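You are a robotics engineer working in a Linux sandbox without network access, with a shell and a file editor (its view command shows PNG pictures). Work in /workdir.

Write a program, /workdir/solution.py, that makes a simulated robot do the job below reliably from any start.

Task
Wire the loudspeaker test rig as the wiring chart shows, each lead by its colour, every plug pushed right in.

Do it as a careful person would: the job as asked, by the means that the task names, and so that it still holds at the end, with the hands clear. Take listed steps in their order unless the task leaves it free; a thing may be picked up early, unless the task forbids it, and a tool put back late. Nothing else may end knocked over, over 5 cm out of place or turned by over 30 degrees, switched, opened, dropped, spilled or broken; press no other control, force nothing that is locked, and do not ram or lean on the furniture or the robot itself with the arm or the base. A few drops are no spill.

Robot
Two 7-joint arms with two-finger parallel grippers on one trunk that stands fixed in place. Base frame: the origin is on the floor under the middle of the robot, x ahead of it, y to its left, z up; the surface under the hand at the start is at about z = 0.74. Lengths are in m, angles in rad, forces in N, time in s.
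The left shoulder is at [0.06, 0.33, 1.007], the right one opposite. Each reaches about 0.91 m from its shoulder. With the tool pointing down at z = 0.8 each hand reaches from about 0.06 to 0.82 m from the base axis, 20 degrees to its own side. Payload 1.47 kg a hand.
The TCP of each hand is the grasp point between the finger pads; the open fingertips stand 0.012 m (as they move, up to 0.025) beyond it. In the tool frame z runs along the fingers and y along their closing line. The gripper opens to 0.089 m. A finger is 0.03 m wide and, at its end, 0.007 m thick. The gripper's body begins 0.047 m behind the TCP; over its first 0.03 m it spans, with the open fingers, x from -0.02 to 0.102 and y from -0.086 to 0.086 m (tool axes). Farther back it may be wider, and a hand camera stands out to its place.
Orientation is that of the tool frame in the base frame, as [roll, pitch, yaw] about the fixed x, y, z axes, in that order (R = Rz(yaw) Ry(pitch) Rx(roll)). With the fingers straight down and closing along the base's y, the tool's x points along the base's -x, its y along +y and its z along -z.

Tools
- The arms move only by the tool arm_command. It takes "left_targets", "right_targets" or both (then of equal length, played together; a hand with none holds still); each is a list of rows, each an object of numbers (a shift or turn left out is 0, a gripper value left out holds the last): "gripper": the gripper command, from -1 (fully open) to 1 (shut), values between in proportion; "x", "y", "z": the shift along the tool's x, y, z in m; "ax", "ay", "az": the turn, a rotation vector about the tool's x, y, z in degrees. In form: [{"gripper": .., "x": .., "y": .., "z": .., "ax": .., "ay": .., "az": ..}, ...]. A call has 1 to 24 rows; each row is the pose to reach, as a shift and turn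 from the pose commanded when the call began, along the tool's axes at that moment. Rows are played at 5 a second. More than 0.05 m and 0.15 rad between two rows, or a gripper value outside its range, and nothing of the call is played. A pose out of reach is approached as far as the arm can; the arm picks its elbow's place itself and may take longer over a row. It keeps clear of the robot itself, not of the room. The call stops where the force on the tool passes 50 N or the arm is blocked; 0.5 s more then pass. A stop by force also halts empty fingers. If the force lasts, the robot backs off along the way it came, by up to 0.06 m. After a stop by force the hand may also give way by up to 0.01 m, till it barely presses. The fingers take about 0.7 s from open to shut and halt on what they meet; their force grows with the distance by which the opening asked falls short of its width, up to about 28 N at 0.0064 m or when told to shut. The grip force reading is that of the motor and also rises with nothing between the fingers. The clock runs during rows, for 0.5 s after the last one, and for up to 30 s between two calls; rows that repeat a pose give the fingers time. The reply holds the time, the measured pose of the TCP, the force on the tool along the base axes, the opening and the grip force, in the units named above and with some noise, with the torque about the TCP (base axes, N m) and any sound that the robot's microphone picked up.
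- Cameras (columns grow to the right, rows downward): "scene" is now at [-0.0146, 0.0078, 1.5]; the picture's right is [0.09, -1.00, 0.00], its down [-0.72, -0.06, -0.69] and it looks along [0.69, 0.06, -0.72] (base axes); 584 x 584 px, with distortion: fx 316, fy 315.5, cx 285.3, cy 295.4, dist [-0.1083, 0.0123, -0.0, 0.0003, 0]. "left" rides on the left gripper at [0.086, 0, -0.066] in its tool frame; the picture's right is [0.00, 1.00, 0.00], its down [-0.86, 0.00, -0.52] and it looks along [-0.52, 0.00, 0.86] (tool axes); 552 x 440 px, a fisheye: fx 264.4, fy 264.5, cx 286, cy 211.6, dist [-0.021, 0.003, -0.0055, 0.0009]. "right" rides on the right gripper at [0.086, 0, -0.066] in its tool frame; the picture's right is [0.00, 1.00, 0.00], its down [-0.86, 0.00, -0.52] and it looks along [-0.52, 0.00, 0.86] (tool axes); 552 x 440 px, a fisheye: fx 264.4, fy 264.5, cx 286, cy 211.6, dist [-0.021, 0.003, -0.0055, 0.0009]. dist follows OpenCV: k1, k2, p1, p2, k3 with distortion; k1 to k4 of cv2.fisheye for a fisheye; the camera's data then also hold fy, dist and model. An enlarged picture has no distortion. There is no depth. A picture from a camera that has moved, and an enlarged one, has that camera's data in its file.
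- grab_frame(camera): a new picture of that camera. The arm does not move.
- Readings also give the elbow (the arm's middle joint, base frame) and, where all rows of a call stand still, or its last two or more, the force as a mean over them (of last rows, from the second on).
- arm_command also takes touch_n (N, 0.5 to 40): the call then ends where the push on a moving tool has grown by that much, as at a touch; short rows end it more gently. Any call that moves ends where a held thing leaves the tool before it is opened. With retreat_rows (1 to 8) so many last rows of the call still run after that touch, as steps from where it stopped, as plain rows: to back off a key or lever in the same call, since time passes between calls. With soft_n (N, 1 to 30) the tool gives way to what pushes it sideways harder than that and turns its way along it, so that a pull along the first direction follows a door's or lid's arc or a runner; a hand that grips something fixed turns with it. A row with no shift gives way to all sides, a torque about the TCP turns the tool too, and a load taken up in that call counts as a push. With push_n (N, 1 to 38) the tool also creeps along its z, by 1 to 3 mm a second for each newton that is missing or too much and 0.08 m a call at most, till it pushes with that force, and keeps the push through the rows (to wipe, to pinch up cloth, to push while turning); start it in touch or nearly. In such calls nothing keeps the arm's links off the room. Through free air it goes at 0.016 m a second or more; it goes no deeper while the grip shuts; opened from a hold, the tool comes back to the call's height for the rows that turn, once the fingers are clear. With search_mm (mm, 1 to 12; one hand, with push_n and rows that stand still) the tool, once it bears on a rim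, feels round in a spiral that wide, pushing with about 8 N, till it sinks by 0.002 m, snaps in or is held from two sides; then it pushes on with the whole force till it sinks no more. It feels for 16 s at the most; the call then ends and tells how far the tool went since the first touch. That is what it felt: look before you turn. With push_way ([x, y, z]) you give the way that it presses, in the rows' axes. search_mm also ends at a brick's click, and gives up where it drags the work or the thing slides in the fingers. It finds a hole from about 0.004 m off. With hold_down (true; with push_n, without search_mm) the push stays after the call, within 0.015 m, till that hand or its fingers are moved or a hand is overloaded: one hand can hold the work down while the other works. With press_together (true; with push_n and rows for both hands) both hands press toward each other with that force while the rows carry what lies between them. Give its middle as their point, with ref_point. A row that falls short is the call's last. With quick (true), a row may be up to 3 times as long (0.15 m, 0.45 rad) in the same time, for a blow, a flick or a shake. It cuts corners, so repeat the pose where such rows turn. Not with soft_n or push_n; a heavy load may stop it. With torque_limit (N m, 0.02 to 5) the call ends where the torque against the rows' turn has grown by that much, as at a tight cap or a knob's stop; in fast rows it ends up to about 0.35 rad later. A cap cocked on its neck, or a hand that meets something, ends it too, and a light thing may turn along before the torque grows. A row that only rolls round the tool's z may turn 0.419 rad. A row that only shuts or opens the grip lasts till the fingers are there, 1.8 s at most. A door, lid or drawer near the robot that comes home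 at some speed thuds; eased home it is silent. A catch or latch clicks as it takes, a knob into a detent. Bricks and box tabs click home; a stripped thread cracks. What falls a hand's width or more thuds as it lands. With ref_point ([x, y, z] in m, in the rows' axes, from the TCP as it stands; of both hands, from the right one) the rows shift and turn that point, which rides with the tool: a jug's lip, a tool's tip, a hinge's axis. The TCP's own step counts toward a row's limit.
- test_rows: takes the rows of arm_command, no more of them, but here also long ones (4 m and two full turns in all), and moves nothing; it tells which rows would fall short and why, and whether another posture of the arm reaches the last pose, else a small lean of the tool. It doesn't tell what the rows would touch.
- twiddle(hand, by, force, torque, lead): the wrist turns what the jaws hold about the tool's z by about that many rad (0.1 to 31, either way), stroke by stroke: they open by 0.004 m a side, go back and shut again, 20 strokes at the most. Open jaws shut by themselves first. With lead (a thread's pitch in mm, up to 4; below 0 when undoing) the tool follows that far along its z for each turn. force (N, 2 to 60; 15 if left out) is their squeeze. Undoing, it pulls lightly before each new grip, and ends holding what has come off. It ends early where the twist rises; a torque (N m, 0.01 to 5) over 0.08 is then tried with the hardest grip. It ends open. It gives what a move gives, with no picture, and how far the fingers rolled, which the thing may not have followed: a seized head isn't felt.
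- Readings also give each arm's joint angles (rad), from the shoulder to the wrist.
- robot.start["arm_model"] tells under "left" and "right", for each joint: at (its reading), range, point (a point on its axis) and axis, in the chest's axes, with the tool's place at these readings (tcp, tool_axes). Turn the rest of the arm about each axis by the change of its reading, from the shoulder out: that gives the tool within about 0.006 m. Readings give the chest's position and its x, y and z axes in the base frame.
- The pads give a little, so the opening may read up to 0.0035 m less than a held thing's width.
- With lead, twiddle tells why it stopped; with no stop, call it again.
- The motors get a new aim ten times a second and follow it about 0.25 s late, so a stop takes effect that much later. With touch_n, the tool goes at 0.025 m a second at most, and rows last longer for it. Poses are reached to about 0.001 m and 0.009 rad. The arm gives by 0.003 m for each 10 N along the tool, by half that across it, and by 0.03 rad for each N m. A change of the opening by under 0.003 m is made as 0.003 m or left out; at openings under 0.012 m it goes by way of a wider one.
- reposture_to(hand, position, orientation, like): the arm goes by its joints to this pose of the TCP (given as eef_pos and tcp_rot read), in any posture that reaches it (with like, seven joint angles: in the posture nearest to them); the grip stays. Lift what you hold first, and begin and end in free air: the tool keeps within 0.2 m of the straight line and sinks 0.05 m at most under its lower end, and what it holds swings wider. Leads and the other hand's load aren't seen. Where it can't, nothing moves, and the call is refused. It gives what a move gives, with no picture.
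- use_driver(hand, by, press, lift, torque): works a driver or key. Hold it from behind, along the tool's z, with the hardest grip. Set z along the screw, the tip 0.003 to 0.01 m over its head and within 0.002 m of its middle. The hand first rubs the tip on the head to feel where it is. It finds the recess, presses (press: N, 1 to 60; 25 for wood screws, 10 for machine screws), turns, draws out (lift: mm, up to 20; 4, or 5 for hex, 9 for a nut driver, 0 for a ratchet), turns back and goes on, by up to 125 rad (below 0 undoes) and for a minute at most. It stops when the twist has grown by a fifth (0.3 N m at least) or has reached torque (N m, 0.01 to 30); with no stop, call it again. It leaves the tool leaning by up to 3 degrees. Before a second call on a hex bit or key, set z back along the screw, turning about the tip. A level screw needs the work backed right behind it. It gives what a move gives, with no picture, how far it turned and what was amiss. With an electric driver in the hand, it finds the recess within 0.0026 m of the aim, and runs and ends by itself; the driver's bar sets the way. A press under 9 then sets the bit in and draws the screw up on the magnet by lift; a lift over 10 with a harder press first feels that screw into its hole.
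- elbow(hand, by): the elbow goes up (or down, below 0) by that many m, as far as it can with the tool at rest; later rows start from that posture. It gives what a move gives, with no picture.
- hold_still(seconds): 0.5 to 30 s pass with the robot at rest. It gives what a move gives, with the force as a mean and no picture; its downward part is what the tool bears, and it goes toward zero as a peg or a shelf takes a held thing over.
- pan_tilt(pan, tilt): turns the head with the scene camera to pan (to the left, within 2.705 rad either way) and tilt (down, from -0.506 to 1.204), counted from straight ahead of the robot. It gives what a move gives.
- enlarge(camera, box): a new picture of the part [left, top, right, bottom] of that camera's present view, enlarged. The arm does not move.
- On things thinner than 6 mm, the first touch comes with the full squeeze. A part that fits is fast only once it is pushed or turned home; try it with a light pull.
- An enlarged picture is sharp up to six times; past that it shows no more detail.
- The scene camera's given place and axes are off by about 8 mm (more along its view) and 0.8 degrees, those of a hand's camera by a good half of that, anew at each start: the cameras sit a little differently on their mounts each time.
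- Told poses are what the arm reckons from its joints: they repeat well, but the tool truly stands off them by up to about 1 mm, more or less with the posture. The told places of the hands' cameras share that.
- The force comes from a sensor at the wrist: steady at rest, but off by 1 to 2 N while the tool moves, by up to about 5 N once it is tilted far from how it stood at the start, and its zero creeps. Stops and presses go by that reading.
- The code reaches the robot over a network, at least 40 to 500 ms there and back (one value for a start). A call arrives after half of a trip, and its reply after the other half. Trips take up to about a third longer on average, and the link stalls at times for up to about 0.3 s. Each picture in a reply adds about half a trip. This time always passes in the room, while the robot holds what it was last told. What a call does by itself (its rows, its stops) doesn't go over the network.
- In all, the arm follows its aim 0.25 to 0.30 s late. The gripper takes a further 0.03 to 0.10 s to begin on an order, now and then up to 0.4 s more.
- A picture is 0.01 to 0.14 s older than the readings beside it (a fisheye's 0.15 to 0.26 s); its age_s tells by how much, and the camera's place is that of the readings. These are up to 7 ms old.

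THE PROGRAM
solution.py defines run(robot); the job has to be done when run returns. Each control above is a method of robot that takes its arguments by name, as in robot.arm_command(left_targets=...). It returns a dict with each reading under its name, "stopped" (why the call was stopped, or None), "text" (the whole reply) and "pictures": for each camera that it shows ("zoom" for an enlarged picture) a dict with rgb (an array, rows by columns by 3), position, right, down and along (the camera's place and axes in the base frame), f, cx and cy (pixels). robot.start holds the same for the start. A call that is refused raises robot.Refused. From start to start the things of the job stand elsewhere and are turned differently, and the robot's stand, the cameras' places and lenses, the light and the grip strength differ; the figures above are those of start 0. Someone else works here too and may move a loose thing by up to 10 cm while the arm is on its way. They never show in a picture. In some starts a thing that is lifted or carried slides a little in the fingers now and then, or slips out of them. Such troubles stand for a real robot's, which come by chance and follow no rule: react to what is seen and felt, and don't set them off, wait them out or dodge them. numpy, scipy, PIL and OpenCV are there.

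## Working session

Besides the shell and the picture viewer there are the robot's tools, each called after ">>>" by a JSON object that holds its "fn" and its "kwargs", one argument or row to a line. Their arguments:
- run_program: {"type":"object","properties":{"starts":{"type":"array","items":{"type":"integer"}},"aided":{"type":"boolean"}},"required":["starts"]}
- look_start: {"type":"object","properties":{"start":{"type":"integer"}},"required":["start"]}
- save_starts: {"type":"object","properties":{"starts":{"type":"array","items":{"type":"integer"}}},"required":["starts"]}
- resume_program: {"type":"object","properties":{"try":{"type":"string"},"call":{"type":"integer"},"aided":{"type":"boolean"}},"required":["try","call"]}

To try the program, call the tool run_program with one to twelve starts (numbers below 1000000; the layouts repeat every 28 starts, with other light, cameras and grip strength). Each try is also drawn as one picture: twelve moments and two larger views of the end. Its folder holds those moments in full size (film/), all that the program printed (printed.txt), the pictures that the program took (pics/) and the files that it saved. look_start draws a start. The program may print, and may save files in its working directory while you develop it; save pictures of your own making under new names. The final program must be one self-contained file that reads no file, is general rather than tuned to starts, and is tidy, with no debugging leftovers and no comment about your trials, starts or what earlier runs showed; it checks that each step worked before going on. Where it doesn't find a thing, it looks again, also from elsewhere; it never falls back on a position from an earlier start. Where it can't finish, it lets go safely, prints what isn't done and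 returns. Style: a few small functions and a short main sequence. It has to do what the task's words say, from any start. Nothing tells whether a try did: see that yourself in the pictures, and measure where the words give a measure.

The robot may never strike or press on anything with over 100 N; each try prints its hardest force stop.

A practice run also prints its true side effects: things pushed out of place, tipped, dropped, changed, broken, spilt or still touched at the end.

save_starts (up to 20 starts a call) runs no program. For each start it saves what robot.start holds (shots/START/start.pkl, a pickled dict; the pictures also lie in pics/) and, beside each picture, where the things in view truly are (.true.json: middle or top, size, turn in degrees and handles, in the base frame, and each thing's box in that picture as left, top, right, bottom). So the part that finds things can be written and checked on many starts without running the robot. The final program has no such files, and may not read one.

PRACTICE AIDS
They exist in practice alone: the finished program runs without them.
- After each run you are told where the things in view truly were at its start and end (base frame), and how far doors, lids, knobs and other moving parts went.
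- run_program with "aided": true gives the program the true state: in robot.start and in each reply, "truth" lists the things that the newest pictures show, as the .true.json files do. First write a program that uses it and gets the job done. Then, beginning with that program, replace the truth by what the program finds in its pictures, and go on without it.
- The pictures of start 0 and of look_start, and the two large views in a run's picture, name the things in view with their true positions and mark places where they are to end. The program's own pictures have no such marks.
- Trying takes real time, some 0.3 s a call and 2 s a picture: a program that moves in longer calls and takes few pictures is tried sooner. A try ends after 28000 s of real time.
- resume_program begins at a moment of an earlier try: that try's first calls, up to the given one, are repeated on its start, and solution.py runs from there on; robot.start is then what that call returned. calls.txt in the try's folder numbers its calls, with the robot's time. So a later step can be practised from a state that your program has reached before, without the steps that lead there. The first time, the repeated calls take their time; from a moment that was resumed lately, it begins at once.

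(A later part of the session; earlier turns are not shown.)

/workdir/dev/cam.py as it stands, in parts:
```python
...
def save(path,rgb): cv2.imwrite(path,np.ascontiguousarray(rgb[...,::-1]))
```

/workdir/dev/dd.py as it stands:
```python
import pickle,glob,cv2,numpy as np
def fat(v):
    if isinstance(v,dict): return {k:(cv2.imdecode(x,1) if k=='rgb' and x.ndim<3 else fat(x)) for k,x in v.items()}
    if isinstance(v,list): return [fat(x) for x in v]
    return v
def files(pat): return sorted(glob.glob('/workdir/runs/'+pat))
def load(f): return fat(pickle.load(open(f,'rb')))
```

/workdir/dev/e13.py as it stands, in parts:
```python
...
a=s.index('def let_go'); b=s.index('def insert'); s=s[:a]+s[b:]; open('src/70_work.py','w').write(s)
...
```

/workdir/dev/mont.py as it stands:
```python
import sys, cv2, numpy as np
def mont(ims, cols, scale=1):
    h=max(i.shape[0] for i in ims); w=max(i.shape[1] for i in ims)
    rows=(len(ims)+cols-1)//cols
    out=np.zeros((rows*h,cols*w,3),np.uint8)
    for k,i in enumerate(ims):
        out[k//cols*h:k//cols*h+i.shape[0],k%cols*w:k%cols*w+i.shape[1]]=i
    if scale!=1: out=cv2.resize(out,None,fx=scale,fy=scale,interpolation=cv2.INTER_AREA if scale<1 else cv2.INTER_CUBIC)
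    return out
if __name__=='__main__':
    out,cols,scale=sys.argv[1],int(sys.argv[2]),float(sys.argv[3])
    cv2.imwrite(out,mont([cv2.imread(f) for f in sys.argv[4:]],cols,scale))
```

```bash
cd /workdir/dev; cat src/70_work*; cat devhead.py build.py
```

```text
# ---------------------------------------------------------------- wiring

def locate(arm, rig, job):
    """Look at a plug closely from two places; gives it as it truly lies."""
    colour, guess = job.colour, job.plug
    way, middle = wiring_way(rig, job, 0, 0), guess.front - guess.axis * BARREL / 2
    pictures, window = [], middle + 0.045 * np.array(list(product((-1, 1), (-1, 1), (0,))))
    for pose in way.aside, way.above:
        arm.move(pose)
        pictures.append(arm.look(window, 0))
    found = [peak for height in (0.007, 0.015, 0.024, 0.036, 0.053) for peak in peaks(
        *spot_plugs(pictures, colour, np.r_[middle[:2], rig.origin[2] - RIG_HEIGHT + height], np.eye(3), (0.06, 0.06)), 0.1)[:1]]
    found = [plug for _, plug in sorted(found, key=lambda peak: -peak[0])[:2]] + [guess]
    score, plug = max((fit_plug(pictures, colour, plug) for plug in found), key=lambda fit: fit[0])
    log('  located', round(score, 2), rig.local(plug.front) * 1000 + [0, 0, 46], 'head', round(np.degrees(heading_of(plug.axis) - rig.heading)), 'dip', round(np.degrees(np.arcsin(-plug.axis[2]))), 'moved', (plug.front - guess.front) * 1000)  # DEV
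    dump('locate', pictures=pictures, colour=colour, plug=plug, guess=guess, origin=rig.origin, heading=rig.heading)  # DEV
    if score < 0.38:
        rig.mistaken.append((colour, guess.front))
        raise Trouble(f'the {colour} plug is not where it seemed to be')
    sight = plug.front - np.mean([picture['position'] for picture in pictures], 0)
    for ground in rig.origin[2] - RIG_HEIGHT, rig.origin[2]:
        height = plug.front[2] - ground - KINDS[colour].radius
        if abs(height) < 0.0035:  # it rests there
            axis = plug.axis if abs(plug.axis[2]) > 0.1 else level(heading_of(plug.axis))
            plug = Plug(plug.front - height * sight / sight[2], axis)
    return plug


def straddle(arm, kind, grasp):
    """Lower the fingers on both sides of a plug, spreading them against what is in the way; tells if they got down."""
    gap = 2 * kind.radius + 0.009
    arm.grip(gap)
    arm.move(shifted(grasp, 0.03 * UP), shifted(grasp, 0.012 * UP), step=0.02)
    for tries in range(3):
        if tries:
            arm.grip(gap + 0.016)
            arm.shift(0.008 * UP)
            arm.grip(gap - 0.002)
        touched = arm.feel((grasp[2] - 0.003 - arm.pose[2]) * UP, 4)
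        log('  down', touched, 'high', round((arm.pose[2] - grasp[2]) * 1000, 1), arm.read('force'))  # DEV
        if arm.pose[2] < grasp[2] + 0.0015 + 0.01 * abs(grasp[5]):
            return True
    return False


def pick(arm, job):
    """Take the job's plug by its barrel; gives how it lies in the tool frame."""
    kind, plug = KINDS[job.colour], job.plug
    if not straddle(arm, kind, grasp_pose(kind, plug, job.roll)):
        raise Hemmed(f'something lay in the way beside the {job.colour} plug')
    arm.grip(0)
    log('  gripped', arm.read('finger_gap'), arm.read('finger_force'), arm.read('force'))  # DEV
    if not holding(arm, kind):
        raise Trouble(f'the fingers did not close on the {job.colour} plug')
    return Plug((plug.front - arm.pose[:3]) @ arm.axes * [1, 0, 1], unit(plug.axis @ arm.axes * [1, 0, 1]))


def pull_clear(arm, rig, job, shift):
    """Take a plug as well as it can be taken and lay it down by so much aside; tells whether the arm had a way."""
    kind, options = KINDS[job.colour], []
    over = np.r_[(job.plug.front[:2] + rig.home[:2]) / 2, rig.home[2]]
    over = np.r_[over, heading_of(over - arm.chain.points[0]), 0, 0]
    for roll, along, way_round, tilt in product(np.arange(-0.3, 0.31, 0.1), (0.012, 0), (1, -1), (0, -0.2, 0.2)):
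        middle, axis = job.plug.front + (along - BARREL / 2) * job.plug.axis, way_round * job.plug.axis
        grasp = grasp_pose(kind, Plug(middle + axis * BARREL / 2, unit(axis + tilt * UP)), roll)
        way = [over] + [shifted(grasp, by) for by in (0.06 * UP, 0 * UP, shift + 0.02 * UP, shift + 0.08 * UP)]
        options.append((way, 4 * abs(roll) + 3 * abs(tilt) - 20 * along))
    ways, costs = zip(*options)
    try:
        _, above, grasp, _, _ = ways[set_out(arm, rig, ways, np.array(costs), leeway=1.3)]
    except Trouble:
        return False
    with suppress(Trouble):
        arm.move(above)
        straddle(arm, kind, grasp)
        arm.grip(0)
        log('  pull clear', arm.side, arm.read('finger_gap'), (shift @ rig.axes * 1000).round(), grasp[4:].round(2))  # DEV
        if arm.read('finger_gap') > 0.008:
            arm.move(shifted(arm.pose, 0.02 * UP), shifted(arm.pose, shift + 0.02 * UP), step=0.015)
            arm.feel(-0.022 * UP, 4)
    arm.grip(2 * kind.radius + 0.009)
    return True


def make_room(arm, rig, table, jobs):
    """Pull the first of these jobs' plugs that the arm can get at to a better place."""
    go_home(arm, rig)
    for job in {id(job.plug): job for job in jobs}.values():
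        if pull_clear(arm, rig, job, better_place(arm, rig, table, job)):
            return


def holding(arm, kind):
    return -0.003 < arm.read('finger_gap') - 2 * kind.radius < 0.0015


def put_back(arm, kind, way):
    """Lay the held plug down where it was taken, by the way it came."""
    if 0.003 < arm.read('finger_gap') < 0.017 and np.linalg.norm((arm.pose - way.grasp)[:3]) > 0.01:
        back = np.array([way.gate, way.summit, way.halfway, way.towed, way.lifted])
        back = back[np.linalg.norm(wrap(back - arm.pose) * [1, 1, 1, 0.1, 0.1, 0.1], axis=1).argmin():]
        with suppress(Trouble):
            arm.shift(UP * max(0, back[0, 2] - arm.pose[2]), step=0.01)
            arm.move(*back, shifted(way.grasp, 0.025 * UP), step=0.03)
        arm.feel((way.grasp[2] - arm.pose[2]) * UP, 4)
    arm.grip(2 * kind.radius + 0.009)


def aim(arm, rig, job, hold, heading):
    """Look at the held plug over its socket; gives how it is held and the socket's place."""
    kind, place = KINDS[job.colour], rig.sockets[job.socket]
    arm.move(shifted(seat_pose(hold, place, heading), (kind.pin + 0.022) * UP), step=0.02)
    picture = arm.look([arm.at(hold.front - 0.04 * hold.axis), place], 16)
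    score, seen = fit_held(arm, picture, job.colour, hold)
    ring = find_socket(picture, place, 0.002, 0.0075, 0.0002)
    log('  aim', round(score, 2), (seen.front * 1000).round(1), 'lean', round(np.degrees(np.arcsin(seen.axis[2])), 1), 'moved', ((seen.front - hold.front) * 1000).round(1), 'ring', round(float(NOW['ring']), 2), None if ring is None else ((ring - place) * 1000).round(1)[:2], arm.read('finger_gap'))  # DEV
    dump('aim', pictures=[picture], colour=job.colour, hold=hold, seen=seen, tcp=arm.pose[:3], axes=arm.axes, socket=place, ring=ring)  # DEV
    if score < 0.55 or not holding(arm, kind):
        raise Trouble(f'the {job.colour} plug has slipped in the fingers')
    return seen, place if ring is None else ring


def approach(arm, kind, hold, place, heading):
    """Lead the pin to the hole along the line of sight, on which its place is least sure; gives the force at rest."""
    tip = hold.front + (kind.pin - 0.6 * kind.pin_radius) * hold.axis
    pose = pose_with(tip, place, heading, np.arccos(hold.axis[2]))
    sight = tool_axes(pose) @ unit(tip - CAMERA_AT)
    arm.move(shifted(pose, -0.009 * sight), step=0.01)
    rest = arm.read('force')
    for along in np.arange(-0.004, 0.0061, 0.002):
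        arm.nudge(place + along * sight - arm.at(tip))
        log('   sight', round(along * 1000), ((arm.at(tip) - place - along * sight) * 1000).round(1), (arm.read('force') - rest).round(1))  # DEV
        if np.linalg.norm(arm.read('force') - rest) > 1.2:
            break
    return rest


def press(arm, rest, lowest, most):
    """Push down in steps, giving way sideways, and ease off; gives the height and the force that were reached."""
    asked = arm.pose[:3]
    for _ in range(20):
        force = arm.read('force') - rest
        if arm.pose[2] < lowest or force[2] > most:
            break
        step = force * [0.0005, 0.0005, 0] - np.clip((most - force[2]) / 4000, 0.003, 0.005) * UP
        asked = asked + step
        if arm.nudge(step):
            asked = arm.pose[:3]
            break
        NOW['snap'] |= 'snap' in str(arm.reading.get('heard'))  # DEV
        log('   press', round((arm.pose[2] - lowest) * 1000, 1), (arm.read('force') - rest).round(1), arm.reading.get('heard'))  # DEV
    NOW['force'] = force.round(1)  # DEV
    height = arm.pose[2]
    log('   lead', ((arm.pose[:3] - asked) * 1000).round(1))  # DEV
    arm.nudge(0.9 * (arm.pose[:3] - asked))
    log('   eased', (arm.read('force') - rest).round(1))  # DEV
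    for _ in range(3):
        if np.linalg.norm(arm.read('force') - rest) > 7:
            arm.nudge(0.0003 * (arm.read('force') - rest))
            log('   eased', (arm.read('force') - rest).round(1))  # DEV
    return height, force[2]


def insert(arm, rig, job, hold, heading):
    """Push the held plug into its socket as far as it goes easily and let go; gives the place of its front."""
    kind = KINDS[job.colour]
    for _ in range(3):
        hold, place = aim(arm, rig, job, hold, heading)
        rest = approach(arm, kind, hold, place, heading)
        seated, touched = seat_pose(hold, place, heading)[2], arm.pose[2]
        NOW['snap'] = False  # DEV
        reached, _ = press(arm, rest, seated + 0.002, 11)
        proud = reached - seated
        log('  enter touch', round((seated + kind.pin - touched) * 1000, 1), 'depth', round((kind.pin - proud) * 1000, 1), NOW['snap'], NOW['force'])  # DEV
        if not holding(arm, kind) or kind.pin - proud + touched - reached > 0.0065:
            arm.grip(CLEAR_GAP)
            return place + max(proud, 0) * UP
        dump('rim', pictures=[arm.look([arm.at(hold.front - 0.04 * hold.axis), place], 16)], colour=job.colour, hold=hold, seen=hold, tcp=arm.pose[:3], axes=arm.axes, socket=place, ring=place)  # DEV
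        arm.shift(0.015 * UP, step=0.005)
    raise Trouble(f'the {job.colour} plug did not enter its socket')


def push_home(arm, rig, job, front, heading, most):
    """Take a standing plug by its relief and push firmly on the barrel's end; gives how proud it then stands."""
    kind = KINDS[job.colour]
    hold = nominal_hold(kind)
    hold = Plug(hold.front + (BARREL - 0.003) * hold.axis - [0, 0, 0.0065], hold.axis)
    for lift in np.arange(0.003, kind.pin + 0.005, 0.006):
        pose = seat_pose(hold, front + lift * UP, heading)
        arm.move(pose, gap=CLEAR_GAP, step=0.015)
        if np.linalg.norm((arm.pose - pose)[:3]) > 0.001:
            arm.move(pose)
        rest = arm.read('force')
        arm.grip(0)
        log('   relief', round(lift * 1000), arm.read('finger_gap'), (arm.read('force') - rest).round(1))  # DEV
        if arm.read('finger_gap') < 0.0095:
            break
        arm.grip(CLEAR_GAP)
    seated, gap = seat_pose(hold, np.r_[front[:2], rig.origin[2]], heading)[2], arm.read('finger_gap')
    NOW['snap'] = False  # DEV
    reached, force = press(arm, rest, seated - 0.007, most) if gap > 0.0045 else (seated, 0)
    log('  shoulder', NOW['snap'], gap, round((reached - seated) * 1000, 1), NOW['force'] * bool(force))  # DEV
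    arm.grip(CLEAR_GAP)
    return reached - seated if force > 20 else None


def make_fast(arm, rig, job, front, way):
    """Push a plug home until it both feels and looks right in; tells whether it does, or None if it is gone."""
    place = np.r_[front[:2], rig.origin[2]]
    for most in 32, 34, 38, 38:
        felt = push_home(arm, rig, job, front, way.seat[3], most)
        arm.move(way.away, step=0.02)
        picture = arm.look([place, place + 0.05 * UP], 16)
        if felt is None and find_socket(picture, place, 0.002, 0.0075, 0.0002) is not None:
            return None
        seen = standing(picture, job.colour, place)
        log('  truth', [round(t['centre'][2] * 1000 - (798 if KINDS[job.colour].pin < 0.02 else 790), 1) for t in NOW['truth'] or [] if t['name'].startswith(job.colour + ' plug') and np.linalg.norm((t['centre'] - front)[:2]) < 0.015])  # DEV
        if felt is not None and felt < 0.002 and seen < 0.0015:
            return True
        front = place + (max(seen, 0) - 0.002) * UP
    return False


def plug_in(arm, rig, job):
    """Take the job's plug to its socket and push it home."""
    kind, job = KINDS[job.colour], job._replace(plug=locate(arm, rig, job))
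    ways, costs = wiring_ways(rig, job)
    way = ways[set_out(arm, rig, [way[2:] for way in ways], costs, reluctance=3, leeway=1.7)]
    log('  way heading', round(np.degrees(way.seat[3] - rig.home[3])), 'bend', round(way.halfway[3] - way.seat[3], 1))  # DEV
    try:
        hold = pick(arm, job)
        arm.move(way.lifted, way.towed, way.halfway, way.summit, way.gate, step=0.03)
        front = insert(arm, rig, job, hold, way.seat[3])
    except Trouble as trouble:
        log('NOTE', trouble, arm.read('finger_gap'))  # DEV
        put_back(arm, kind, way)
        raise
    fast = make_fast(arm, rig, job, front, way)
    if fast is not None:
        rig.filled[job.socket] = fast
    arm.move(way.risen, way.end)
    log('  leads', {t['name'][0]: round(t['centre'][2] * 1000) for t in NOW['truth'] or [] if 'lead' in t['name'] and t['centre'][2] > 0.79})  # DEV
    if not fast:
        raise Trouble(f'the {job.colour} plug is not right in its socket')


def wire(arm, rig, wiring):
    """Plug in one plug after the other, until all are in or too much has gone wrong."""
    failed, troubles = [], 0
    while len(rig.filled) < len(SOCKET_U) and troubles < 12:
        empty, jobs = {colour: len(set(pair) - set(rig.filled)) for colour, pair in wiring.items()}, []
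        try:
            table = look_round(arm, rig, {colour: count for colour, count in empty.items() if count})
            offers = [offer for colour in table.plugs
                      for offer in possible_jobs(arm, rig, table, colour, wiring[colour], failed)]
            costs, jobs = zip(*sorted(offers, key=lambda offer: offer[0]))
            jobs = [job := choose(arm, rig, jobs, costs)]
            log('>>', job.colour, (rig.local(job.plug.front) * 1000).round()[:2], 'socket', job.socket, 'REV' * bool(job.facing), 'roll%.2f' % job.roll if job.roll else '', 'tow', (job.tow @ rig.axes * 1000).round(), 'rise%d' % (job.rise * 1000), 'trail', NOW.get('trail', {}).get(id(job.tow)) if empty[job.colour] > 1 else '')  # DEV
            plug_in(arm, rig, job)
        except Trouble as trouble:
            log('TROUBLE', trouble)  # DEV
            failed, troubles = failed + list(jobs[:1]), troubles + 1
            if isinstance(trouble, Hemmed):
                make_room(arm, rig, table, jobs)
        go_home(arm, rig)


def run(robot):
    robot = Spy(robot)  # DEV
    NOW['near'] = lambda arm: nearness(arm, rig, arm.read('joint angles')[None]).max().round(1)  # DEV
    left, right, done = Arm(robot, 'left'), Arm(robot, 'right'), {}
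    try:
        rig = find_rig(robot)
        arm, idle = (right, left) if rig.heading < -0.4 else (left, right)
        done = rig.filled
        park(idle, rig)
        go_home(arm, rig)
        calibrate(arm, rig)
        wiring = read_chart(arm, rig)
        log(wiring, 'STATE', arm.side, arm.mount_error.tolist(), arm.cast.tolist(), rig.origin.tolist(), rig.heading, rig.chart[0].tolist())  # DEV
        wire(arm, rig, wiring)
    except Trouble as trouble:
        print(f'Stopped: {trouble}.')
        log('TROUBLE', trouble)  # DEV
    missing = [str(socket + 1) for socket in range(len(SOCKET_U)) if not done.get(socket)]
    print(f'Not done: no plug is right in at socket {", ".join(missing)}.' if missing else 'All plugs are in.')
    log('END', sorted(k for k in rig.filled if rig.filled[k]))  # DEV
    for u in 0.12, 0.33:  # DEV
        with suppress(Trouble):  # DEV
            set_out(arm, rig, [[rig.home, rig.pose(u, 0.17, 0.14, 0, 0.9)]]); arm.move(rig.pose(u, 0.17, 0.14, 0, 0.9))  # DEV
            dump('end', pictures=[arm.look(rig.at([[u - 0.15, 0, 0], [u + 0.15, 0, 0.12]]), 0)]); arm.move(rig.home)  # DEV

import pickle, time, os
np.set_printoptions(precision=4, suppress=True, linewidth=200)
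_log = open('log.txt', 'w') if __name__ != 'sol' else None
_dump = []
NOW = {}
def log(*a):
    print('[%s #%s c%.0f]' % (NOW.get('t'), NOW.get('n'), time.process_time()), *a, file=_log, flush=True)
def dump(tag, **kw):
    if _log is None: return
    def slim(v):
        if isinstance(v, dict): return {k: (cv2.imencode('.png', x)[1] if k == 'rgb' else slim(x)) for k, x in v.items() if k not in ('maps',)}
        if isinstance(v, list): return [slim(x) for x in v]
        if hasattr(v, '_asdict'): return dict(v._asdict())
        return v
    _dump.append(1)
    pickle.dump(slim(dict(kw, t=NOW.get('t'), truth=NOW.get('truth'))), open('d%03d_%s.pkl' % (len(_dump), tag), 'wb'))
class Spy:
    def __init__(s, robot): s._r = robot; NOW['n'] = 0
    def __getattr__(s, name):
        f = getattr(s._r, name)
        if name in ('start', 'Refused'): return f
        def call(**kw):
            NOW['n'] += 1
            r = f(**kw)
            NOW['t'] = r.get('time_s', NOW.get('t')); NOW['truth'] = r.get('truth')
            odd = {k: v for k, v in r.items() if v is not None and not k.startswith(('left_', 'right_', 'chest', 'head', 'time', 'text', 'truth', 'pictures', 'taken', 'left joints', 'right joints', 'hardest', 'stops so far'))}
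            odd = {k: str(v)[:90] for k, v in odd.items() if 'as was asked' not in str(v) and k != 'heard' or k == 'heard' and v != 'snap'}
            if odd and name not in ('enlarge', 'grab_frame'): log('   !', name, odd)
            return r
        return call
import sys,glob,re
final='final' in sys.argv
parts=[open(f).read() for f in sorted(glob.glob('/workdir/dev/src/*.py'))]
s='\n\n'.join(parts)
if final:
    s=''.join(l for l in s.splitlines(True) if '# DEV' not in l)
else:
    s=s.replace('\nUP, ',open('/workdir/dev/devhead.py').read()+'\nUP, ',1)
    for a in sys.argv[1:]:
        if a.endswith('.py'): s+='\n\n'+open('/workdir/dev/'+a).read()
open('/workdir/dev/sol.py' if 'lib' in sys.argv else '/workdir/solution.py','w').write(s)
```

```bash
cd /workdir/dev; python3 mkres.py 023_start95:335 023_start90:367 023_start92:452 023_start98:379 023_start111:333 023_start100:490 023_start91:151 n=1 && echo built; for r in 95 90 92 98 111 100 91; do grep '>> red' ../runs/023_start$r/log.txt; done
```

```text
built
[422.3 #284 c75] >> red [ 41. 180.] socket 8   tow [ 39. 132. 140.] trail [388. 193.]
[489.4 #335 c81] >> red [390. 197.] socket 11   tow [  0.   0. 100.] trail 
[481.4 #317 c80] >> red [ 27. 169.] socket 8   tow [0. 0. 0.] trail [429. 177.]
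[547.5 #367 c85] >> red [445. 181.] socket 11   tow [  0.   0. 100.] trail 
[563.1 #401 c85] >> red [ 35. 181.] socket 8   tow [ 80. 140. 200.] trail [346. 223.]
[631.7 #452 c90] >> red [385. 195.] socket 11   tow [  0.   0. 100.] trail 
[531.0 #329 c80] >> red [ 61. 171.] socket 8   tow [ 80. 140. 140.] trail [432. 178.]
[605.1 #379 c86] >> red [443. 177.] socket 11   tow [  0.   0. 100.] trail 
[419.9 #283 c75] >> red [  1. 171.] socket 8   tow [ 80. 140. 200.] trail [315. 217.]
[486.7 #333 c81] >> red [363. 189.] socket 11   tow [  0.   0. 100.] trail 
[241.5 #148 c53] >> red [ 45. 177.] socket 8   tow [0. 0. 0.] trail [447. 177.]
[311.9 #197 c61] >> red [457. 181.] socket 11   tow [  0.   0. 100.] trail 
[410.8 #284 c72] >> red [ 43. 178.] socket 8   tow [  0. 140. 140.] trail [352. 201.]
[474.5 #335 c78] >> red [348. 224.] socket 11   tow [  0.   0. 100.] trail 
```

```bash
cd /workdir/dev; grep '>>' ../runs/023_start100/log.txt ../runs/023_start91/log.txt | cut -c1-120
```

```text
../runs/023_start100/log.txt:[55.0 #28 c24] >> green [457.  99.] socket 5   tow [0. 0. 0.] trail [ 55. 111.]
../runs/023_start100/log.txt:[130.5 #65 c34] >> white [ 29. 143.] socket 0   tow [-120.   80.   80.] trail [234. 144.]
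../runs/023_start100/log.txt:[183.6 #106 c44] >> white [226. 146.] socket 2   tow [  0.   0. 100.] trail 
../runs/023_start100/log.txt:[241.5 #148 c53] >> red [ 45. 177.] socket 8   tow [0. 0. 0.] trail [447. 177.]
../runs/023_start100/log.txt:[311.9 #197 c61] >> red [457. 181.] socket 11   tow [  0.   0. 100.] trail 
../runs/023_start100/log.txt:[372.1 #248 c69] >> yellow [ 21. 207.] socket 3   tow [0. 0. 0.] trail [349. 169.]
../runs/023_start100/log.txt:[429.9 #290 c76] >> yellow [355. 175.] socket 9   tow [  0.   0. 100.] trail 
../runs/023_start100/log.txt:[488.1 #336 c83] >> blue [ 45. 237.] socket 7   tow [0. 0. 0.] trail [437. 226.]
../runs/023_start100/log.txt:[561.8 #395 c89] >> blue [414. 215.] socket 10   tow [  0.   0. 100.] trail 
../runs/023_start100/log.txt:[630.9 #449 c94] >> green [ 31. 111.] socket 1   tow [  0. 140. 200.] trail [260. 157.]
../runs/023_start100/log.txt:[683.6 #490 c99] >> green [249. 147.] socket 5   tow [  0.   0. 100.] trail 
../runs/023_start100/log.txt:[735.8 #532 c102] >> purple [ 21. 267.] socket 4   tow [0. 0. 0.] trail [345. 209.]
../runs/023_start100/log.txt:[800.7 #585 c105] >> purple [342. 214.] socket 6   tow [  0.   0. 100.] trail 
../runs/023_start91/log.txt:[62.4 #27 c24] >> white [-5. 94.] socket 0   tow [-118.   17.   80.] trail [242. 131.]
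../runs/023_start91/log.txt:[114.5 #67 c34] >> white [231. 139.] socket 2   tow [  0.   0. 100.] trail 
../runs/023_start91/log.txt:[179.1 #109 c44] >> green [ 97. 100.] socket 1   tow [-118.  163.   80.] trail [274. 133.]
../runs/023_start91/log.txt:[238.5 #151 c52] >> green [272. 148.] socket 5   tow [  0.   0. 100.] trail 
../runs/023_start91/log.txt:[295.2 #195 c59] >> yellow [433. 207.] socket 9   tow [-40.   0.   0.] trail [166. 145.]
../runs/023_start91/log.txt:[349.9 #241 c65] >> yellow [161. 185.] socket 3   tow [  0.   0. 100.] trail 
../runs/023_start91/log.txt:[410.8 #284 c72] >> red [ 43. 178.] socket 8   tow [  0. 140. 140.] trail [352. 201.]
../runs/023_start91/log.txt:[474.5 #335 c78] >> red [348. 224.] socket 11   tow [  0.   0. 100.] trail 
../runs/023_start91/log.txt:[541.4 #389 c84] >> purple [ 21. 267.] socket 4   tow [80. 40.  0.] trail [351. 204.]
../runs/023_start91/log.txt:[594.9 #431 c88] >> purple [370. 238.] socket 6   tow [  0.   0. 100.] trail 
../runs/023_start91/log.txt:[646.1 #477 c92] >> blue [ 49. 240.] socket 7   tow [0. 0. 0.] trail [438. 226.]
../runs/023_start91/log.txt:[709.0 #528 c95] >> blue [414. 209.] socket 10   tow [ 0.  0. 50.] trail 
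```

>>> {"fn": "resume_program", "kwargs": {
  "try": "023_start95",
  "call": 335,
  "aided": true
}}

```text
start 95: the program ran to its end; ended at 562 s after 57 calls; force stops 0; side effects: none; picture: runs/025_start95/film.png
truly, at the start (base frame, m): green lead middle [0.613, 0.219, 0.743]; green plug middle [0.42, 0.226, 0.746], turned -94.0 degrees; green plug middle [0.806, 0.215, 0.746], turned 90.0 degrees; white lead middle [0.534, 0.244, 0.743]; white plug middle [0.341, 0.229, 0.746], turned -88.0 degrees; white plug middle [0.726, 0.262, 0.746], turned 97.0 degrees; red lead middle [0.597, 0.295, 0.743]; red plug middle [0.396, 0.295, 0.747], turned -93.0 degrees; red plug middle [0.798, 0.296, 0.747], turned 92.0 degrees; yellow lead middle [0.573, 0.325, 0.743]; yellow plug middle [0.38, 0.325, 0.746], turned 102.0 degrees; yellow plug middle [0.766, 0.325, 0.746], turned 96.0 degrees; blue lead middle [0.628, 0.355, 0.743]; blue plug middle [0.427, 0.355, 0.747], turned -93.0 degrees; blue plug middle [0.829, 0.357, 0.747], turned 93.0 degrees; purple lead middle [0.573, 0.385, 0.743]
truly, at the end (base frame, m): green lead middle [0.484, 0.087, 0.879]; green plug middle [0.38, 0.117, 0.798], turned -108.0 degrees; green plug middle [0.578, 0.117, 0.798], turned 135.0 degrees; white lead middle [0.398, 0.067, 0.87]; white plug middle [0.346, 0.117, 0.798], turned -126.0 degrees; white plug middle [0.445, 0.117, 0.798], turned 78.0 degrees; red lead middle [0.746, 0.067, 0.859]; red plug middle [0.68, 0.117, 0.79], turned -78.0 degrees; red plug middle [0.813, 0.117, 0.79], turned 75.0 degrees; yellow lead middle [0.613, 0.112, 0.846]; yellow plug middle [0.479, 0.117, 0.798], turned -103.0 degrees; yellow plug middle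 [0.745, 0.117, 0.798], turned 70.0 degrees; blue lead middle [0.628, 0.355, 0.743]; blue plug middle [0.427, 0.355, 0.747], turned -93.0 degrees; blue plug middle [0.829, 0.357, 0.747], turned 93.0 degrees; purple lead middle [0.573, 0.385, 0.743]
```

```bash
cd /workdir/dev; grep -v 'sight\|press\|eased\|   lead' ../runs/025_start95/log.txt | cut -c1-220; cat t18.py
```

```text
[None #0 c1]   plan 0.0 0 of 1  {}
[None #3 c1]   found purple 0.94 [ 21. 267.] -180
[None #3 c1]   found purple 0.93 [435. 267.] 0
[None #3 c2]   found red 0.97 [392. 199.] 79
[None #3 c2]   found blue 0.98 [ 75. 237.] -180
[None #3 c2]   found blue 0.97 [491. 239.] 0
[None #3 c4]   jobs [(16.0, 'r', 392, 11, 0.0, ''), (17.0, 'r', 392, 11, 0.0, ''), (18.0, 'r', 392, 11, 0.0, ''), (27.5, 'b', 75, 7, 0.0, ''), (27.5, 'b', 75, 7, 0.0, ''), (27.6, 'b', 75, 7, 0.0, ''), (27.9, 'b', 491, 10
[None #3 c5]   plan 16.5 9 of 96  {25: 0.2}
[None #3 c5] >> red [392. 199.] socket 11   tow [  0.   0. 100.] rise162 trail 
[495.8 #4 c5]    move left 6 off [-0.3 -0.3 -1.3] q [ 0.48  0.62 -0.47  1.56  0.04  0.99 -1.7 ] elbow [0.26 0.26 1.22] unforeseen 0.02 near 0.0
[497.1 #6 c5]    move left 3 off [ 0.2  0.4 -0.2] q [ 0.37  0.87 -0.41  1.2   0.09  1.09 -1.7 ] elbow [0.31 0.26 1.16] unforeseen 0.01 near 0.0
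[497.1 #7 c5]   located 0.67 [389.9393 193.0759   8.7733] head 79 dip 0 moved [-1.7719 -5.6614  0.7733]
[497.1 #7 c5]   plan 0.6 9 of 16  {25: 0.2}
[497.1 #7 c5]   way heading 15 bend 0.3
[501.1 #9 c5]    move left 5 off [-0.2 -0.6 -0.5] q [ 0.39  0.96 -0.42  1.25  0.13  0.97 -1.69] elbow [0.31 0.25 1.14] unforeseen 0.03 near 0.0
[503.0 #10 c5]   down True high -1.0 [-0.3  0.2  0.4]
[504.0 #11 c5]   gripped 0.0139 27.9 [-0.6  0.  -0.1]
[507.6 #12 c5]    move left 15 off [ 0.2 -0.1  0.3] q [ 0.31  0.68 -0.38  1.2   0.53  1.16 -1.16] elbow [0.28 0.28 1.2 ] unforeseen 0.01 near 0.0
[511.1 #13 c5]    move left 14 off [ 0.4  0.4 -0.9] q [-0.14  1.13  0.12  1.01  1.37  1.24 -2.1 ] elbow [0.35 0.36 1.08] unforeseen 0.0 near 0.1
[512.3 #14 c5]    move left 3 off [-0.1 -0.3  1.1] q [-0.09  1.18  0.14  0.95  1.38  1.19 -2.08] elbow [0.35 0.35 1.07] unforeseen 0.01 near 0.1
[512.3 #15 c6]   aim 0.78 [-18.5  -0.2  24.3] lean 11.6 moved [ 1.1 -0.2 -0.7] ring 0.94 [-0.4 -0.1] 0.0139
[514.3 #16 c6]    move left 3 off [ 0.4 -0.2 -0.6] q [-0.1   1.24  0.16  0.92  1.39  1.2  -2.1 ] elbow [0.35 0.35 1.05] unforeseen 0.0 near 0.2
[528.8 #30 c6]   enter touch 4.7 depth 19.0 False [-1.2  0.3 13.2]
[531.1 #32 c6]    move left 3 off [-0.4 -0.5  0.6] q [-0.09  1.23  0.16  0.91  1.37  1.17 -2.09] elbow [0.35 0.35 1.06] unforeseen 0.01 near 0.2
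[532.3 #33 c6]    relief 3 0.0067 [0. 0. 0.]
[546.8 #47 c6]   shoulder True 0.0067 -1.0 [-3.   0.5 33.2]
[549.2 #49 c6]    move left 4 off [0.7 0.4 0.7] q [-0.15  1.19  0.12  0.99  1.38  1.25 -2.14] elbow [0.35 0.37 1.07] unforeseen 0.04 near 0.1
[549.2 #50 c6]   standing red 0.0 0.77
[549.2 #50 c6]   truth [0.0]
[552.6 #51 c6]    move left 13 off [-0.3  0.1 -1.5] q [ 0.57  0.24 -0.46  1.63  0.12  1.29 -1.48] elbow [0.17 0.29 1.28] unforeseen 0.04 near 0.0
[552.6 #51 c6] END [0, 1, 2, 3, 5, 8, 9, 11]
[552.6 #51 c6]   plan 0.01 0 of 1  {}
[554.9 #52 c6]    move left 8 off [-0.7  0.3  0.9] q [ 0.28  0.06 -0.61  2.26  0.89  1.35 -2.35] elbow [0.12 0.34 1.3 ] unforeseen 0.02 near 0.0
[557.3 #54 c6]    move left 8 off [-0.  -0.5  0.2] q [ 0.58  0.25 -0.48  1.62  0.12  1.3  -1.47] elbow [0.17 0.29 1.28] unforeseen 0.05 near 0.0
[557.3 #54 c6]   plan 0.02 0 of 1  {}
[559.5 #55 c6]    move left 8 off [0.2 0.6 0.4] q [-0.04  0.71 -0.28  1.35  1.03  1.54 -2.14] elbow [0.29 0.36 1.2 ] unforeseen 0.03 near 0.0
[561.9 #57 c6]    move left 8 off [ 0.2 -1.2 -0.4] q [ 0.59  0.26 -0.48  1.61  0.12  1.31 -1.48] elbow [0.17 0.28 1.28] unforeseen 0.01 near 0.0
from t4 import *
import sys,re,glob
ims=[]
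for r in sorted(sum([glob.glob('../runs/'+a) for a in sys.argv[2:]],[])):
    F=files(r.split('/')[-1]+'/d*end.pkl')
    if not F: continue
    p=load(F[0])['pictures'][0]; L=open(r+'/log.txt').read()
    st=re.search(r'STATE \S+ \[.*?\] \[.*?\] (\[.*?\]) (\S+)',L); rig=Rig(eval(st[1]),float(st[2]))
    u=project(p,rig.at([0.125,-0.01,0.045])); im=cv2.getRectSubPix(np.uint8(255*(p['rgb']/255)**0.75),(380,250),tuple(u))
    order=' '.join(c[0]+s for c,s in re.findall(r'>> (\w+) .*?socket (\d+)',L) if int(s)<7)
    cv2.putText(im,r.split('start')[1]+': '+order,(5,242),0,.6,(255,0,0),2); ims.append(im)
cam.save('../view/a.png',mont(ims,int(sys.argv[1])))
```

>>> {"fn": "resume_program", "kwargs": {
  "try": "023_start90",
  "call": 367,
  "aided": true
}}

```text
start 90: the program ran to its end; ended at 624 s after 59 calls; force stops 0; side effects: none; picture: runs/026_start90/film.png
truly, at the start (base frame, m): green lead middle [0.582, 0.116, 0.743]; green plug middle [0.389, 0.117, 0.746], turned -93.0 degrees; green plug middle [0.775, 0.116, 0.746], turned 92.0 degrees; white lead middle [0.539, 0.151, 0.743]; white plug middle [0.346, 0.149, 0.746], turned -92.0 degrees; white plug middle [0.732, 0.154, 0.746], turned 93.0 degrees; red lead middle [0.521, 0.19, 0.743]; red plug middle [0.32, 0.188, 0.747], turned -92.0 degrees; red plug middle [0.722, 0.193, 0.747], turned 93.0 degrees; yellow lead middle [0.542, 0.224, 0.743]; yellow plug middle [0.349, 0.224, 0.746], turned 102.0 degrees; yellow plug middle [0.735, 0.225, 0.746], turned 96.0 degrees; blue lead middle [0.584, 0.271, 0.743]; blue plug middle [0.383, 0.263, 0.747], turned -92.0 degrees; blue plug middle [0.784, 0.282, 0.747], turned 95.0 degrees; purple lead middle [0.478, 0.291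, 0.743]
truly, at the end (base frame, m): green lead middle [0.427, -0.02, 0.873]; green plug middle [0.33, 0.017, 0.798], turned -108.0 degrees; green plug middle [0.528, 0.017, 0.798], turned 63.0 degrees; white lead middle [0.355, -0.018, 0.888]; white plug middle [0.296, 0.017, 0.798], turned -104.0 degrees; white plug middle [0.395, 0.017, 0.798], turned 122.0 degrees; red lead middle [0.68, -0.003, 0.822]; red plug middle [0.63, 0.017, 0.79], turned -92.0 degrees; red plug middle [0.763, 0.017, 0.79], turned 34.0 degrees; yellow lead middle [0.566, 0.003, 0.866]; yellow plug middle [0.429, 0.017, 0.798], turned -101.0 degrees; yellow plug middle [0.695, 0.017, 0.798], turned 132.0 degrees; blue lead middle [0.584, 0.271, 0.743]; blue plug middle [0.383, 0.263, 0.747], turned -92.0 degrees; blue plug middle [0.784, 0.282, 0.747], turned 95.0 degrees; purple lead middle [0.478, 0.291, 0.743]
```

>>> {"fn": "resume_program", "kwargs": {
  "try": "023_start92",
  "call": 452,
  "aided": true
}}

```text
start 92: the program ran to its end; ended at 709 s after 61 calls; force stops 0; side effects: none; picture: runs/027_start92/film.png
truly, at the start (base frame, m): green lead middle [0.473, 0.072, 0.743]; green plug middle [0.28, 0.062, 0.746], turned -90.0 degrees; green plug middle [0.665, 0.083, 0.746], turned 95.0 degrees; white lead middle [0.523, 0.114, 0.743]; white plug middle [0.33, 0.114, 0.746], turned 90.0 degrees; white plug middle [0.716, 0.115, 0.746], turned -91.0 degrees; red lead middle [0.538, 0.148, 0.743]; red plug middle [0.337, 0.15, 0.747], turned -92.0 degrees; red plug middle [0.739, 0.146, 0.747], turned 91.0 degrees; yellow lead middle [0.461, 0.186, 0.744]; yellow plug middle [0.268, 0.192, 0.746], turned 89.0 degrees; yellow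 plug middle [0.653, 0.173, 0.746], turned -94.0 degrees; blue lead middle [0.553, 0.185, 0.743]; blue plug middle [0.367, 0.12, 0.751], turned -114.0 degrees; blue plug middle [0.751, 0.19, 0.747], turned 89.0 degrees; purple lead middle [0.455, 0.224, 0.743]
truly, at the end (base frame, m): green lead middle [0.435, -0.068, 0.874]; green plug middle [0.33, -0.033, 0.798], turned -122.0 degrees; green plug middle [0.528, -0.033, 0.798], turned 154.0 degrees; white lead middle [0.355, -0.076, 0.879]; white plug middle [0.296, -0.033, 0.798], turned -121.0 degrees; white plug middle [0.395, -0.033, 0.798], turned 133.0 degrees; red lead middle [0.664, -0.038, 0.829]; red plug middle [0.63, -0.033, 0.79], turned -89.0 degrees; red plug middle [0.763, -0.033, 0.79], turned -92.0 degrees; yellow lead middle [0.565, -0.044, 0.869]; yellow plug middle [0.429, -0.033, 0.798], turned -96.0 degrees; yellow plug middle [0.695, -0.033, 0.798], turned 140.0 degrees; blue lead middle [0.64, -0.066, 0.882]; blue plug middle [0.596, -0.033, 0.79], turned -163.0 degrees; blue plug middle [0.729, -0.033, 0.79], turned 111.0 degrees; purple lead middle [0.455, 0.224, 0.743]
```

```bash
cd /workdir/dev; ls ../runs | tail -8; grep '>>\|TROUBLE\|aim\|standing\|way head' ../runs/02[5-7]_start*/log.txt | cut -c1-200; cat t4.py | head -30
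```

```text
023_start92
023_start95
023_start97
023_start98
023_start99
025_start95
026_start90
027_start92
../runs/025_start95/log.txt:[None #3 c5] >> red [392. 199.] socket 11   tow [  0.   0. 100.] rise162 trail 
../runs/025_start95/log.txt:[497.1 #7 c5]   way heading 15 bend 0.3
../runs/025_start95/log.txt:[512.3 #15 c6]   aim 0.78 [-18.5  -0.2  24.3] lean 11.6 moved [ 1.1 -0.2 -0.7] ring 0.94 [-0.4 -0.1] 0.0139
../runs/025_start95/log.txt:[549.2 #50 c6]   standing red 0.0 0.77
../runs/026_start90/log.txt:[549.1 #4 c4] >> red [445. 181.] socket 11   tow [  0.   0. 100.] rise162 trail 
../runs/026_start90/log.txt:[558.5 #9 c5]   way heading 15 bend 0.3
../runs/026_start90/log.txt:[573.0 #17 c6]   aim 0.79 [-18.2   0.3  24.4] lean 12.1 moved [ 0.8  0.3 -0.5] ring 0.9 [-0.3  0.7] 0.0139
../runs/026_start90/log.txt:[610.9 #52 c6]   standing red -0.8 0.74
../runs/027_start92/log.txt:[None #3 c3] >> red [383. 195.] socket 11   tow [  0.   0. 100.] rise162 trail 
../runs/027_start92/log.txt:[639.4 #8 c4]   way heading 15 bend 0.3
../runs/027_start92/log.txt:[654.5 #16 c5]   aim 0.78 [-18.8  -0.6  25.4] lean 13.2 moved [-0.5 -0.6  0.2] ring 0.89 [-0.3 -1.1] 0.0141
../runs/027_start92/log.txt:[692.6 #52 c5]   standing red -0.2 0.6
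from dd import *
from sol import *
import cam,time
from mont import mont
def truth(things,col):
    T=[t for t in things if t['name'].startswith(col)]
    if not T: return []
    ends=np.array([t for t in T if 'lead' in t['name']][0]['corners']); out=[]
    for t in T:
        if 'plug' in t['name']:
            c=np.array(t['centre']); e=ends[np.argmin(np.linalg.norm(ends-c,axis=1))]; a=unit(c-e); L=t['size'][2]
            out.append(Plug(c+a*(0.038-L/2),a))
    return out
def cast_of(p,rig):
    g=plane(rig.at([0,0.1,-0.046]),*rig.axes.T[:2],np.arange(0,.4,.005),np.arange(0,.15,.005))
    c=np.median(sample(p['rgb'],project(p,g)).reshape(-1,3),0); return c/c.mean()
def draw(p,col,pl,im):
    pts,nr,parts=outline(KINDS[col],pl.front[None],pl.axis[None],p['position'])
    for u in project(p,pts[0]): cv2.circle(im,tuple(np.rint(u*16).astype(int).tolist()),14,(255,0,255),-1,shift=4)
if __name__=='__main__':
  ims=[]
  for n in (0,1,8,12,15,20):
    d=load(files(f'010_start{n}/d*home.pkl')[0]); rig=Rig(d['origin'],d['heading']); cast=cast_of(d['pictures'][3],rig)
    P=[dict(p,cast=cast) for p in d['pictures'][:3]]
    print('start',n)
    for col in KINDS:
        t=time.time(); F=peaks(*spot_plugs(P,col,rig.at([0.235,0.17,-0.039]),rig.axes,(0.62,0.26)),0.15); T=truth(d['things'],col)
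        print(' ',col.ljust(6),' '.join('%.2f(%s)'%(s,'%.0f'%(min(np.linalg.norm(p.front-q.front) for q in T)*1000) if T else '?') for s,p in F),end=' |')
        for f in files(f'010_start{n}/d*close.pkl'):
            C=[dict(p,cast=cast) for p in load(f)['pictures']]
```

```bash
cd /workdir/dev; cat > t26.py <<'EOF'
from t4 import *
import sys,re,glob
ims=[]
for r in sorted(sum([glob.glob('../runs/'+a) for a in sys.argv[2:]],[])):
    F=files(r.split('/')[-1]+'/d*end.pkl')
    if not F: continue
    p=load(F[-1])['pictures'][0]
    im=np.uint8(255*(p['rgb']/255)**0.75); im=cv2.resize(im,(560,560))[120:500].copy()
    cv2.putText(im,r.split('/')[-1],(5,372),0,.6,(255,0,0),2); ims.append(im)
cam.save('../view/a.png',mont(ims,int(sys.argv[1])))
EOF
python3 t26.py 3 '02[5-7]*' 023_start95 023_start90 023_start92
```

```text
(no output)
```

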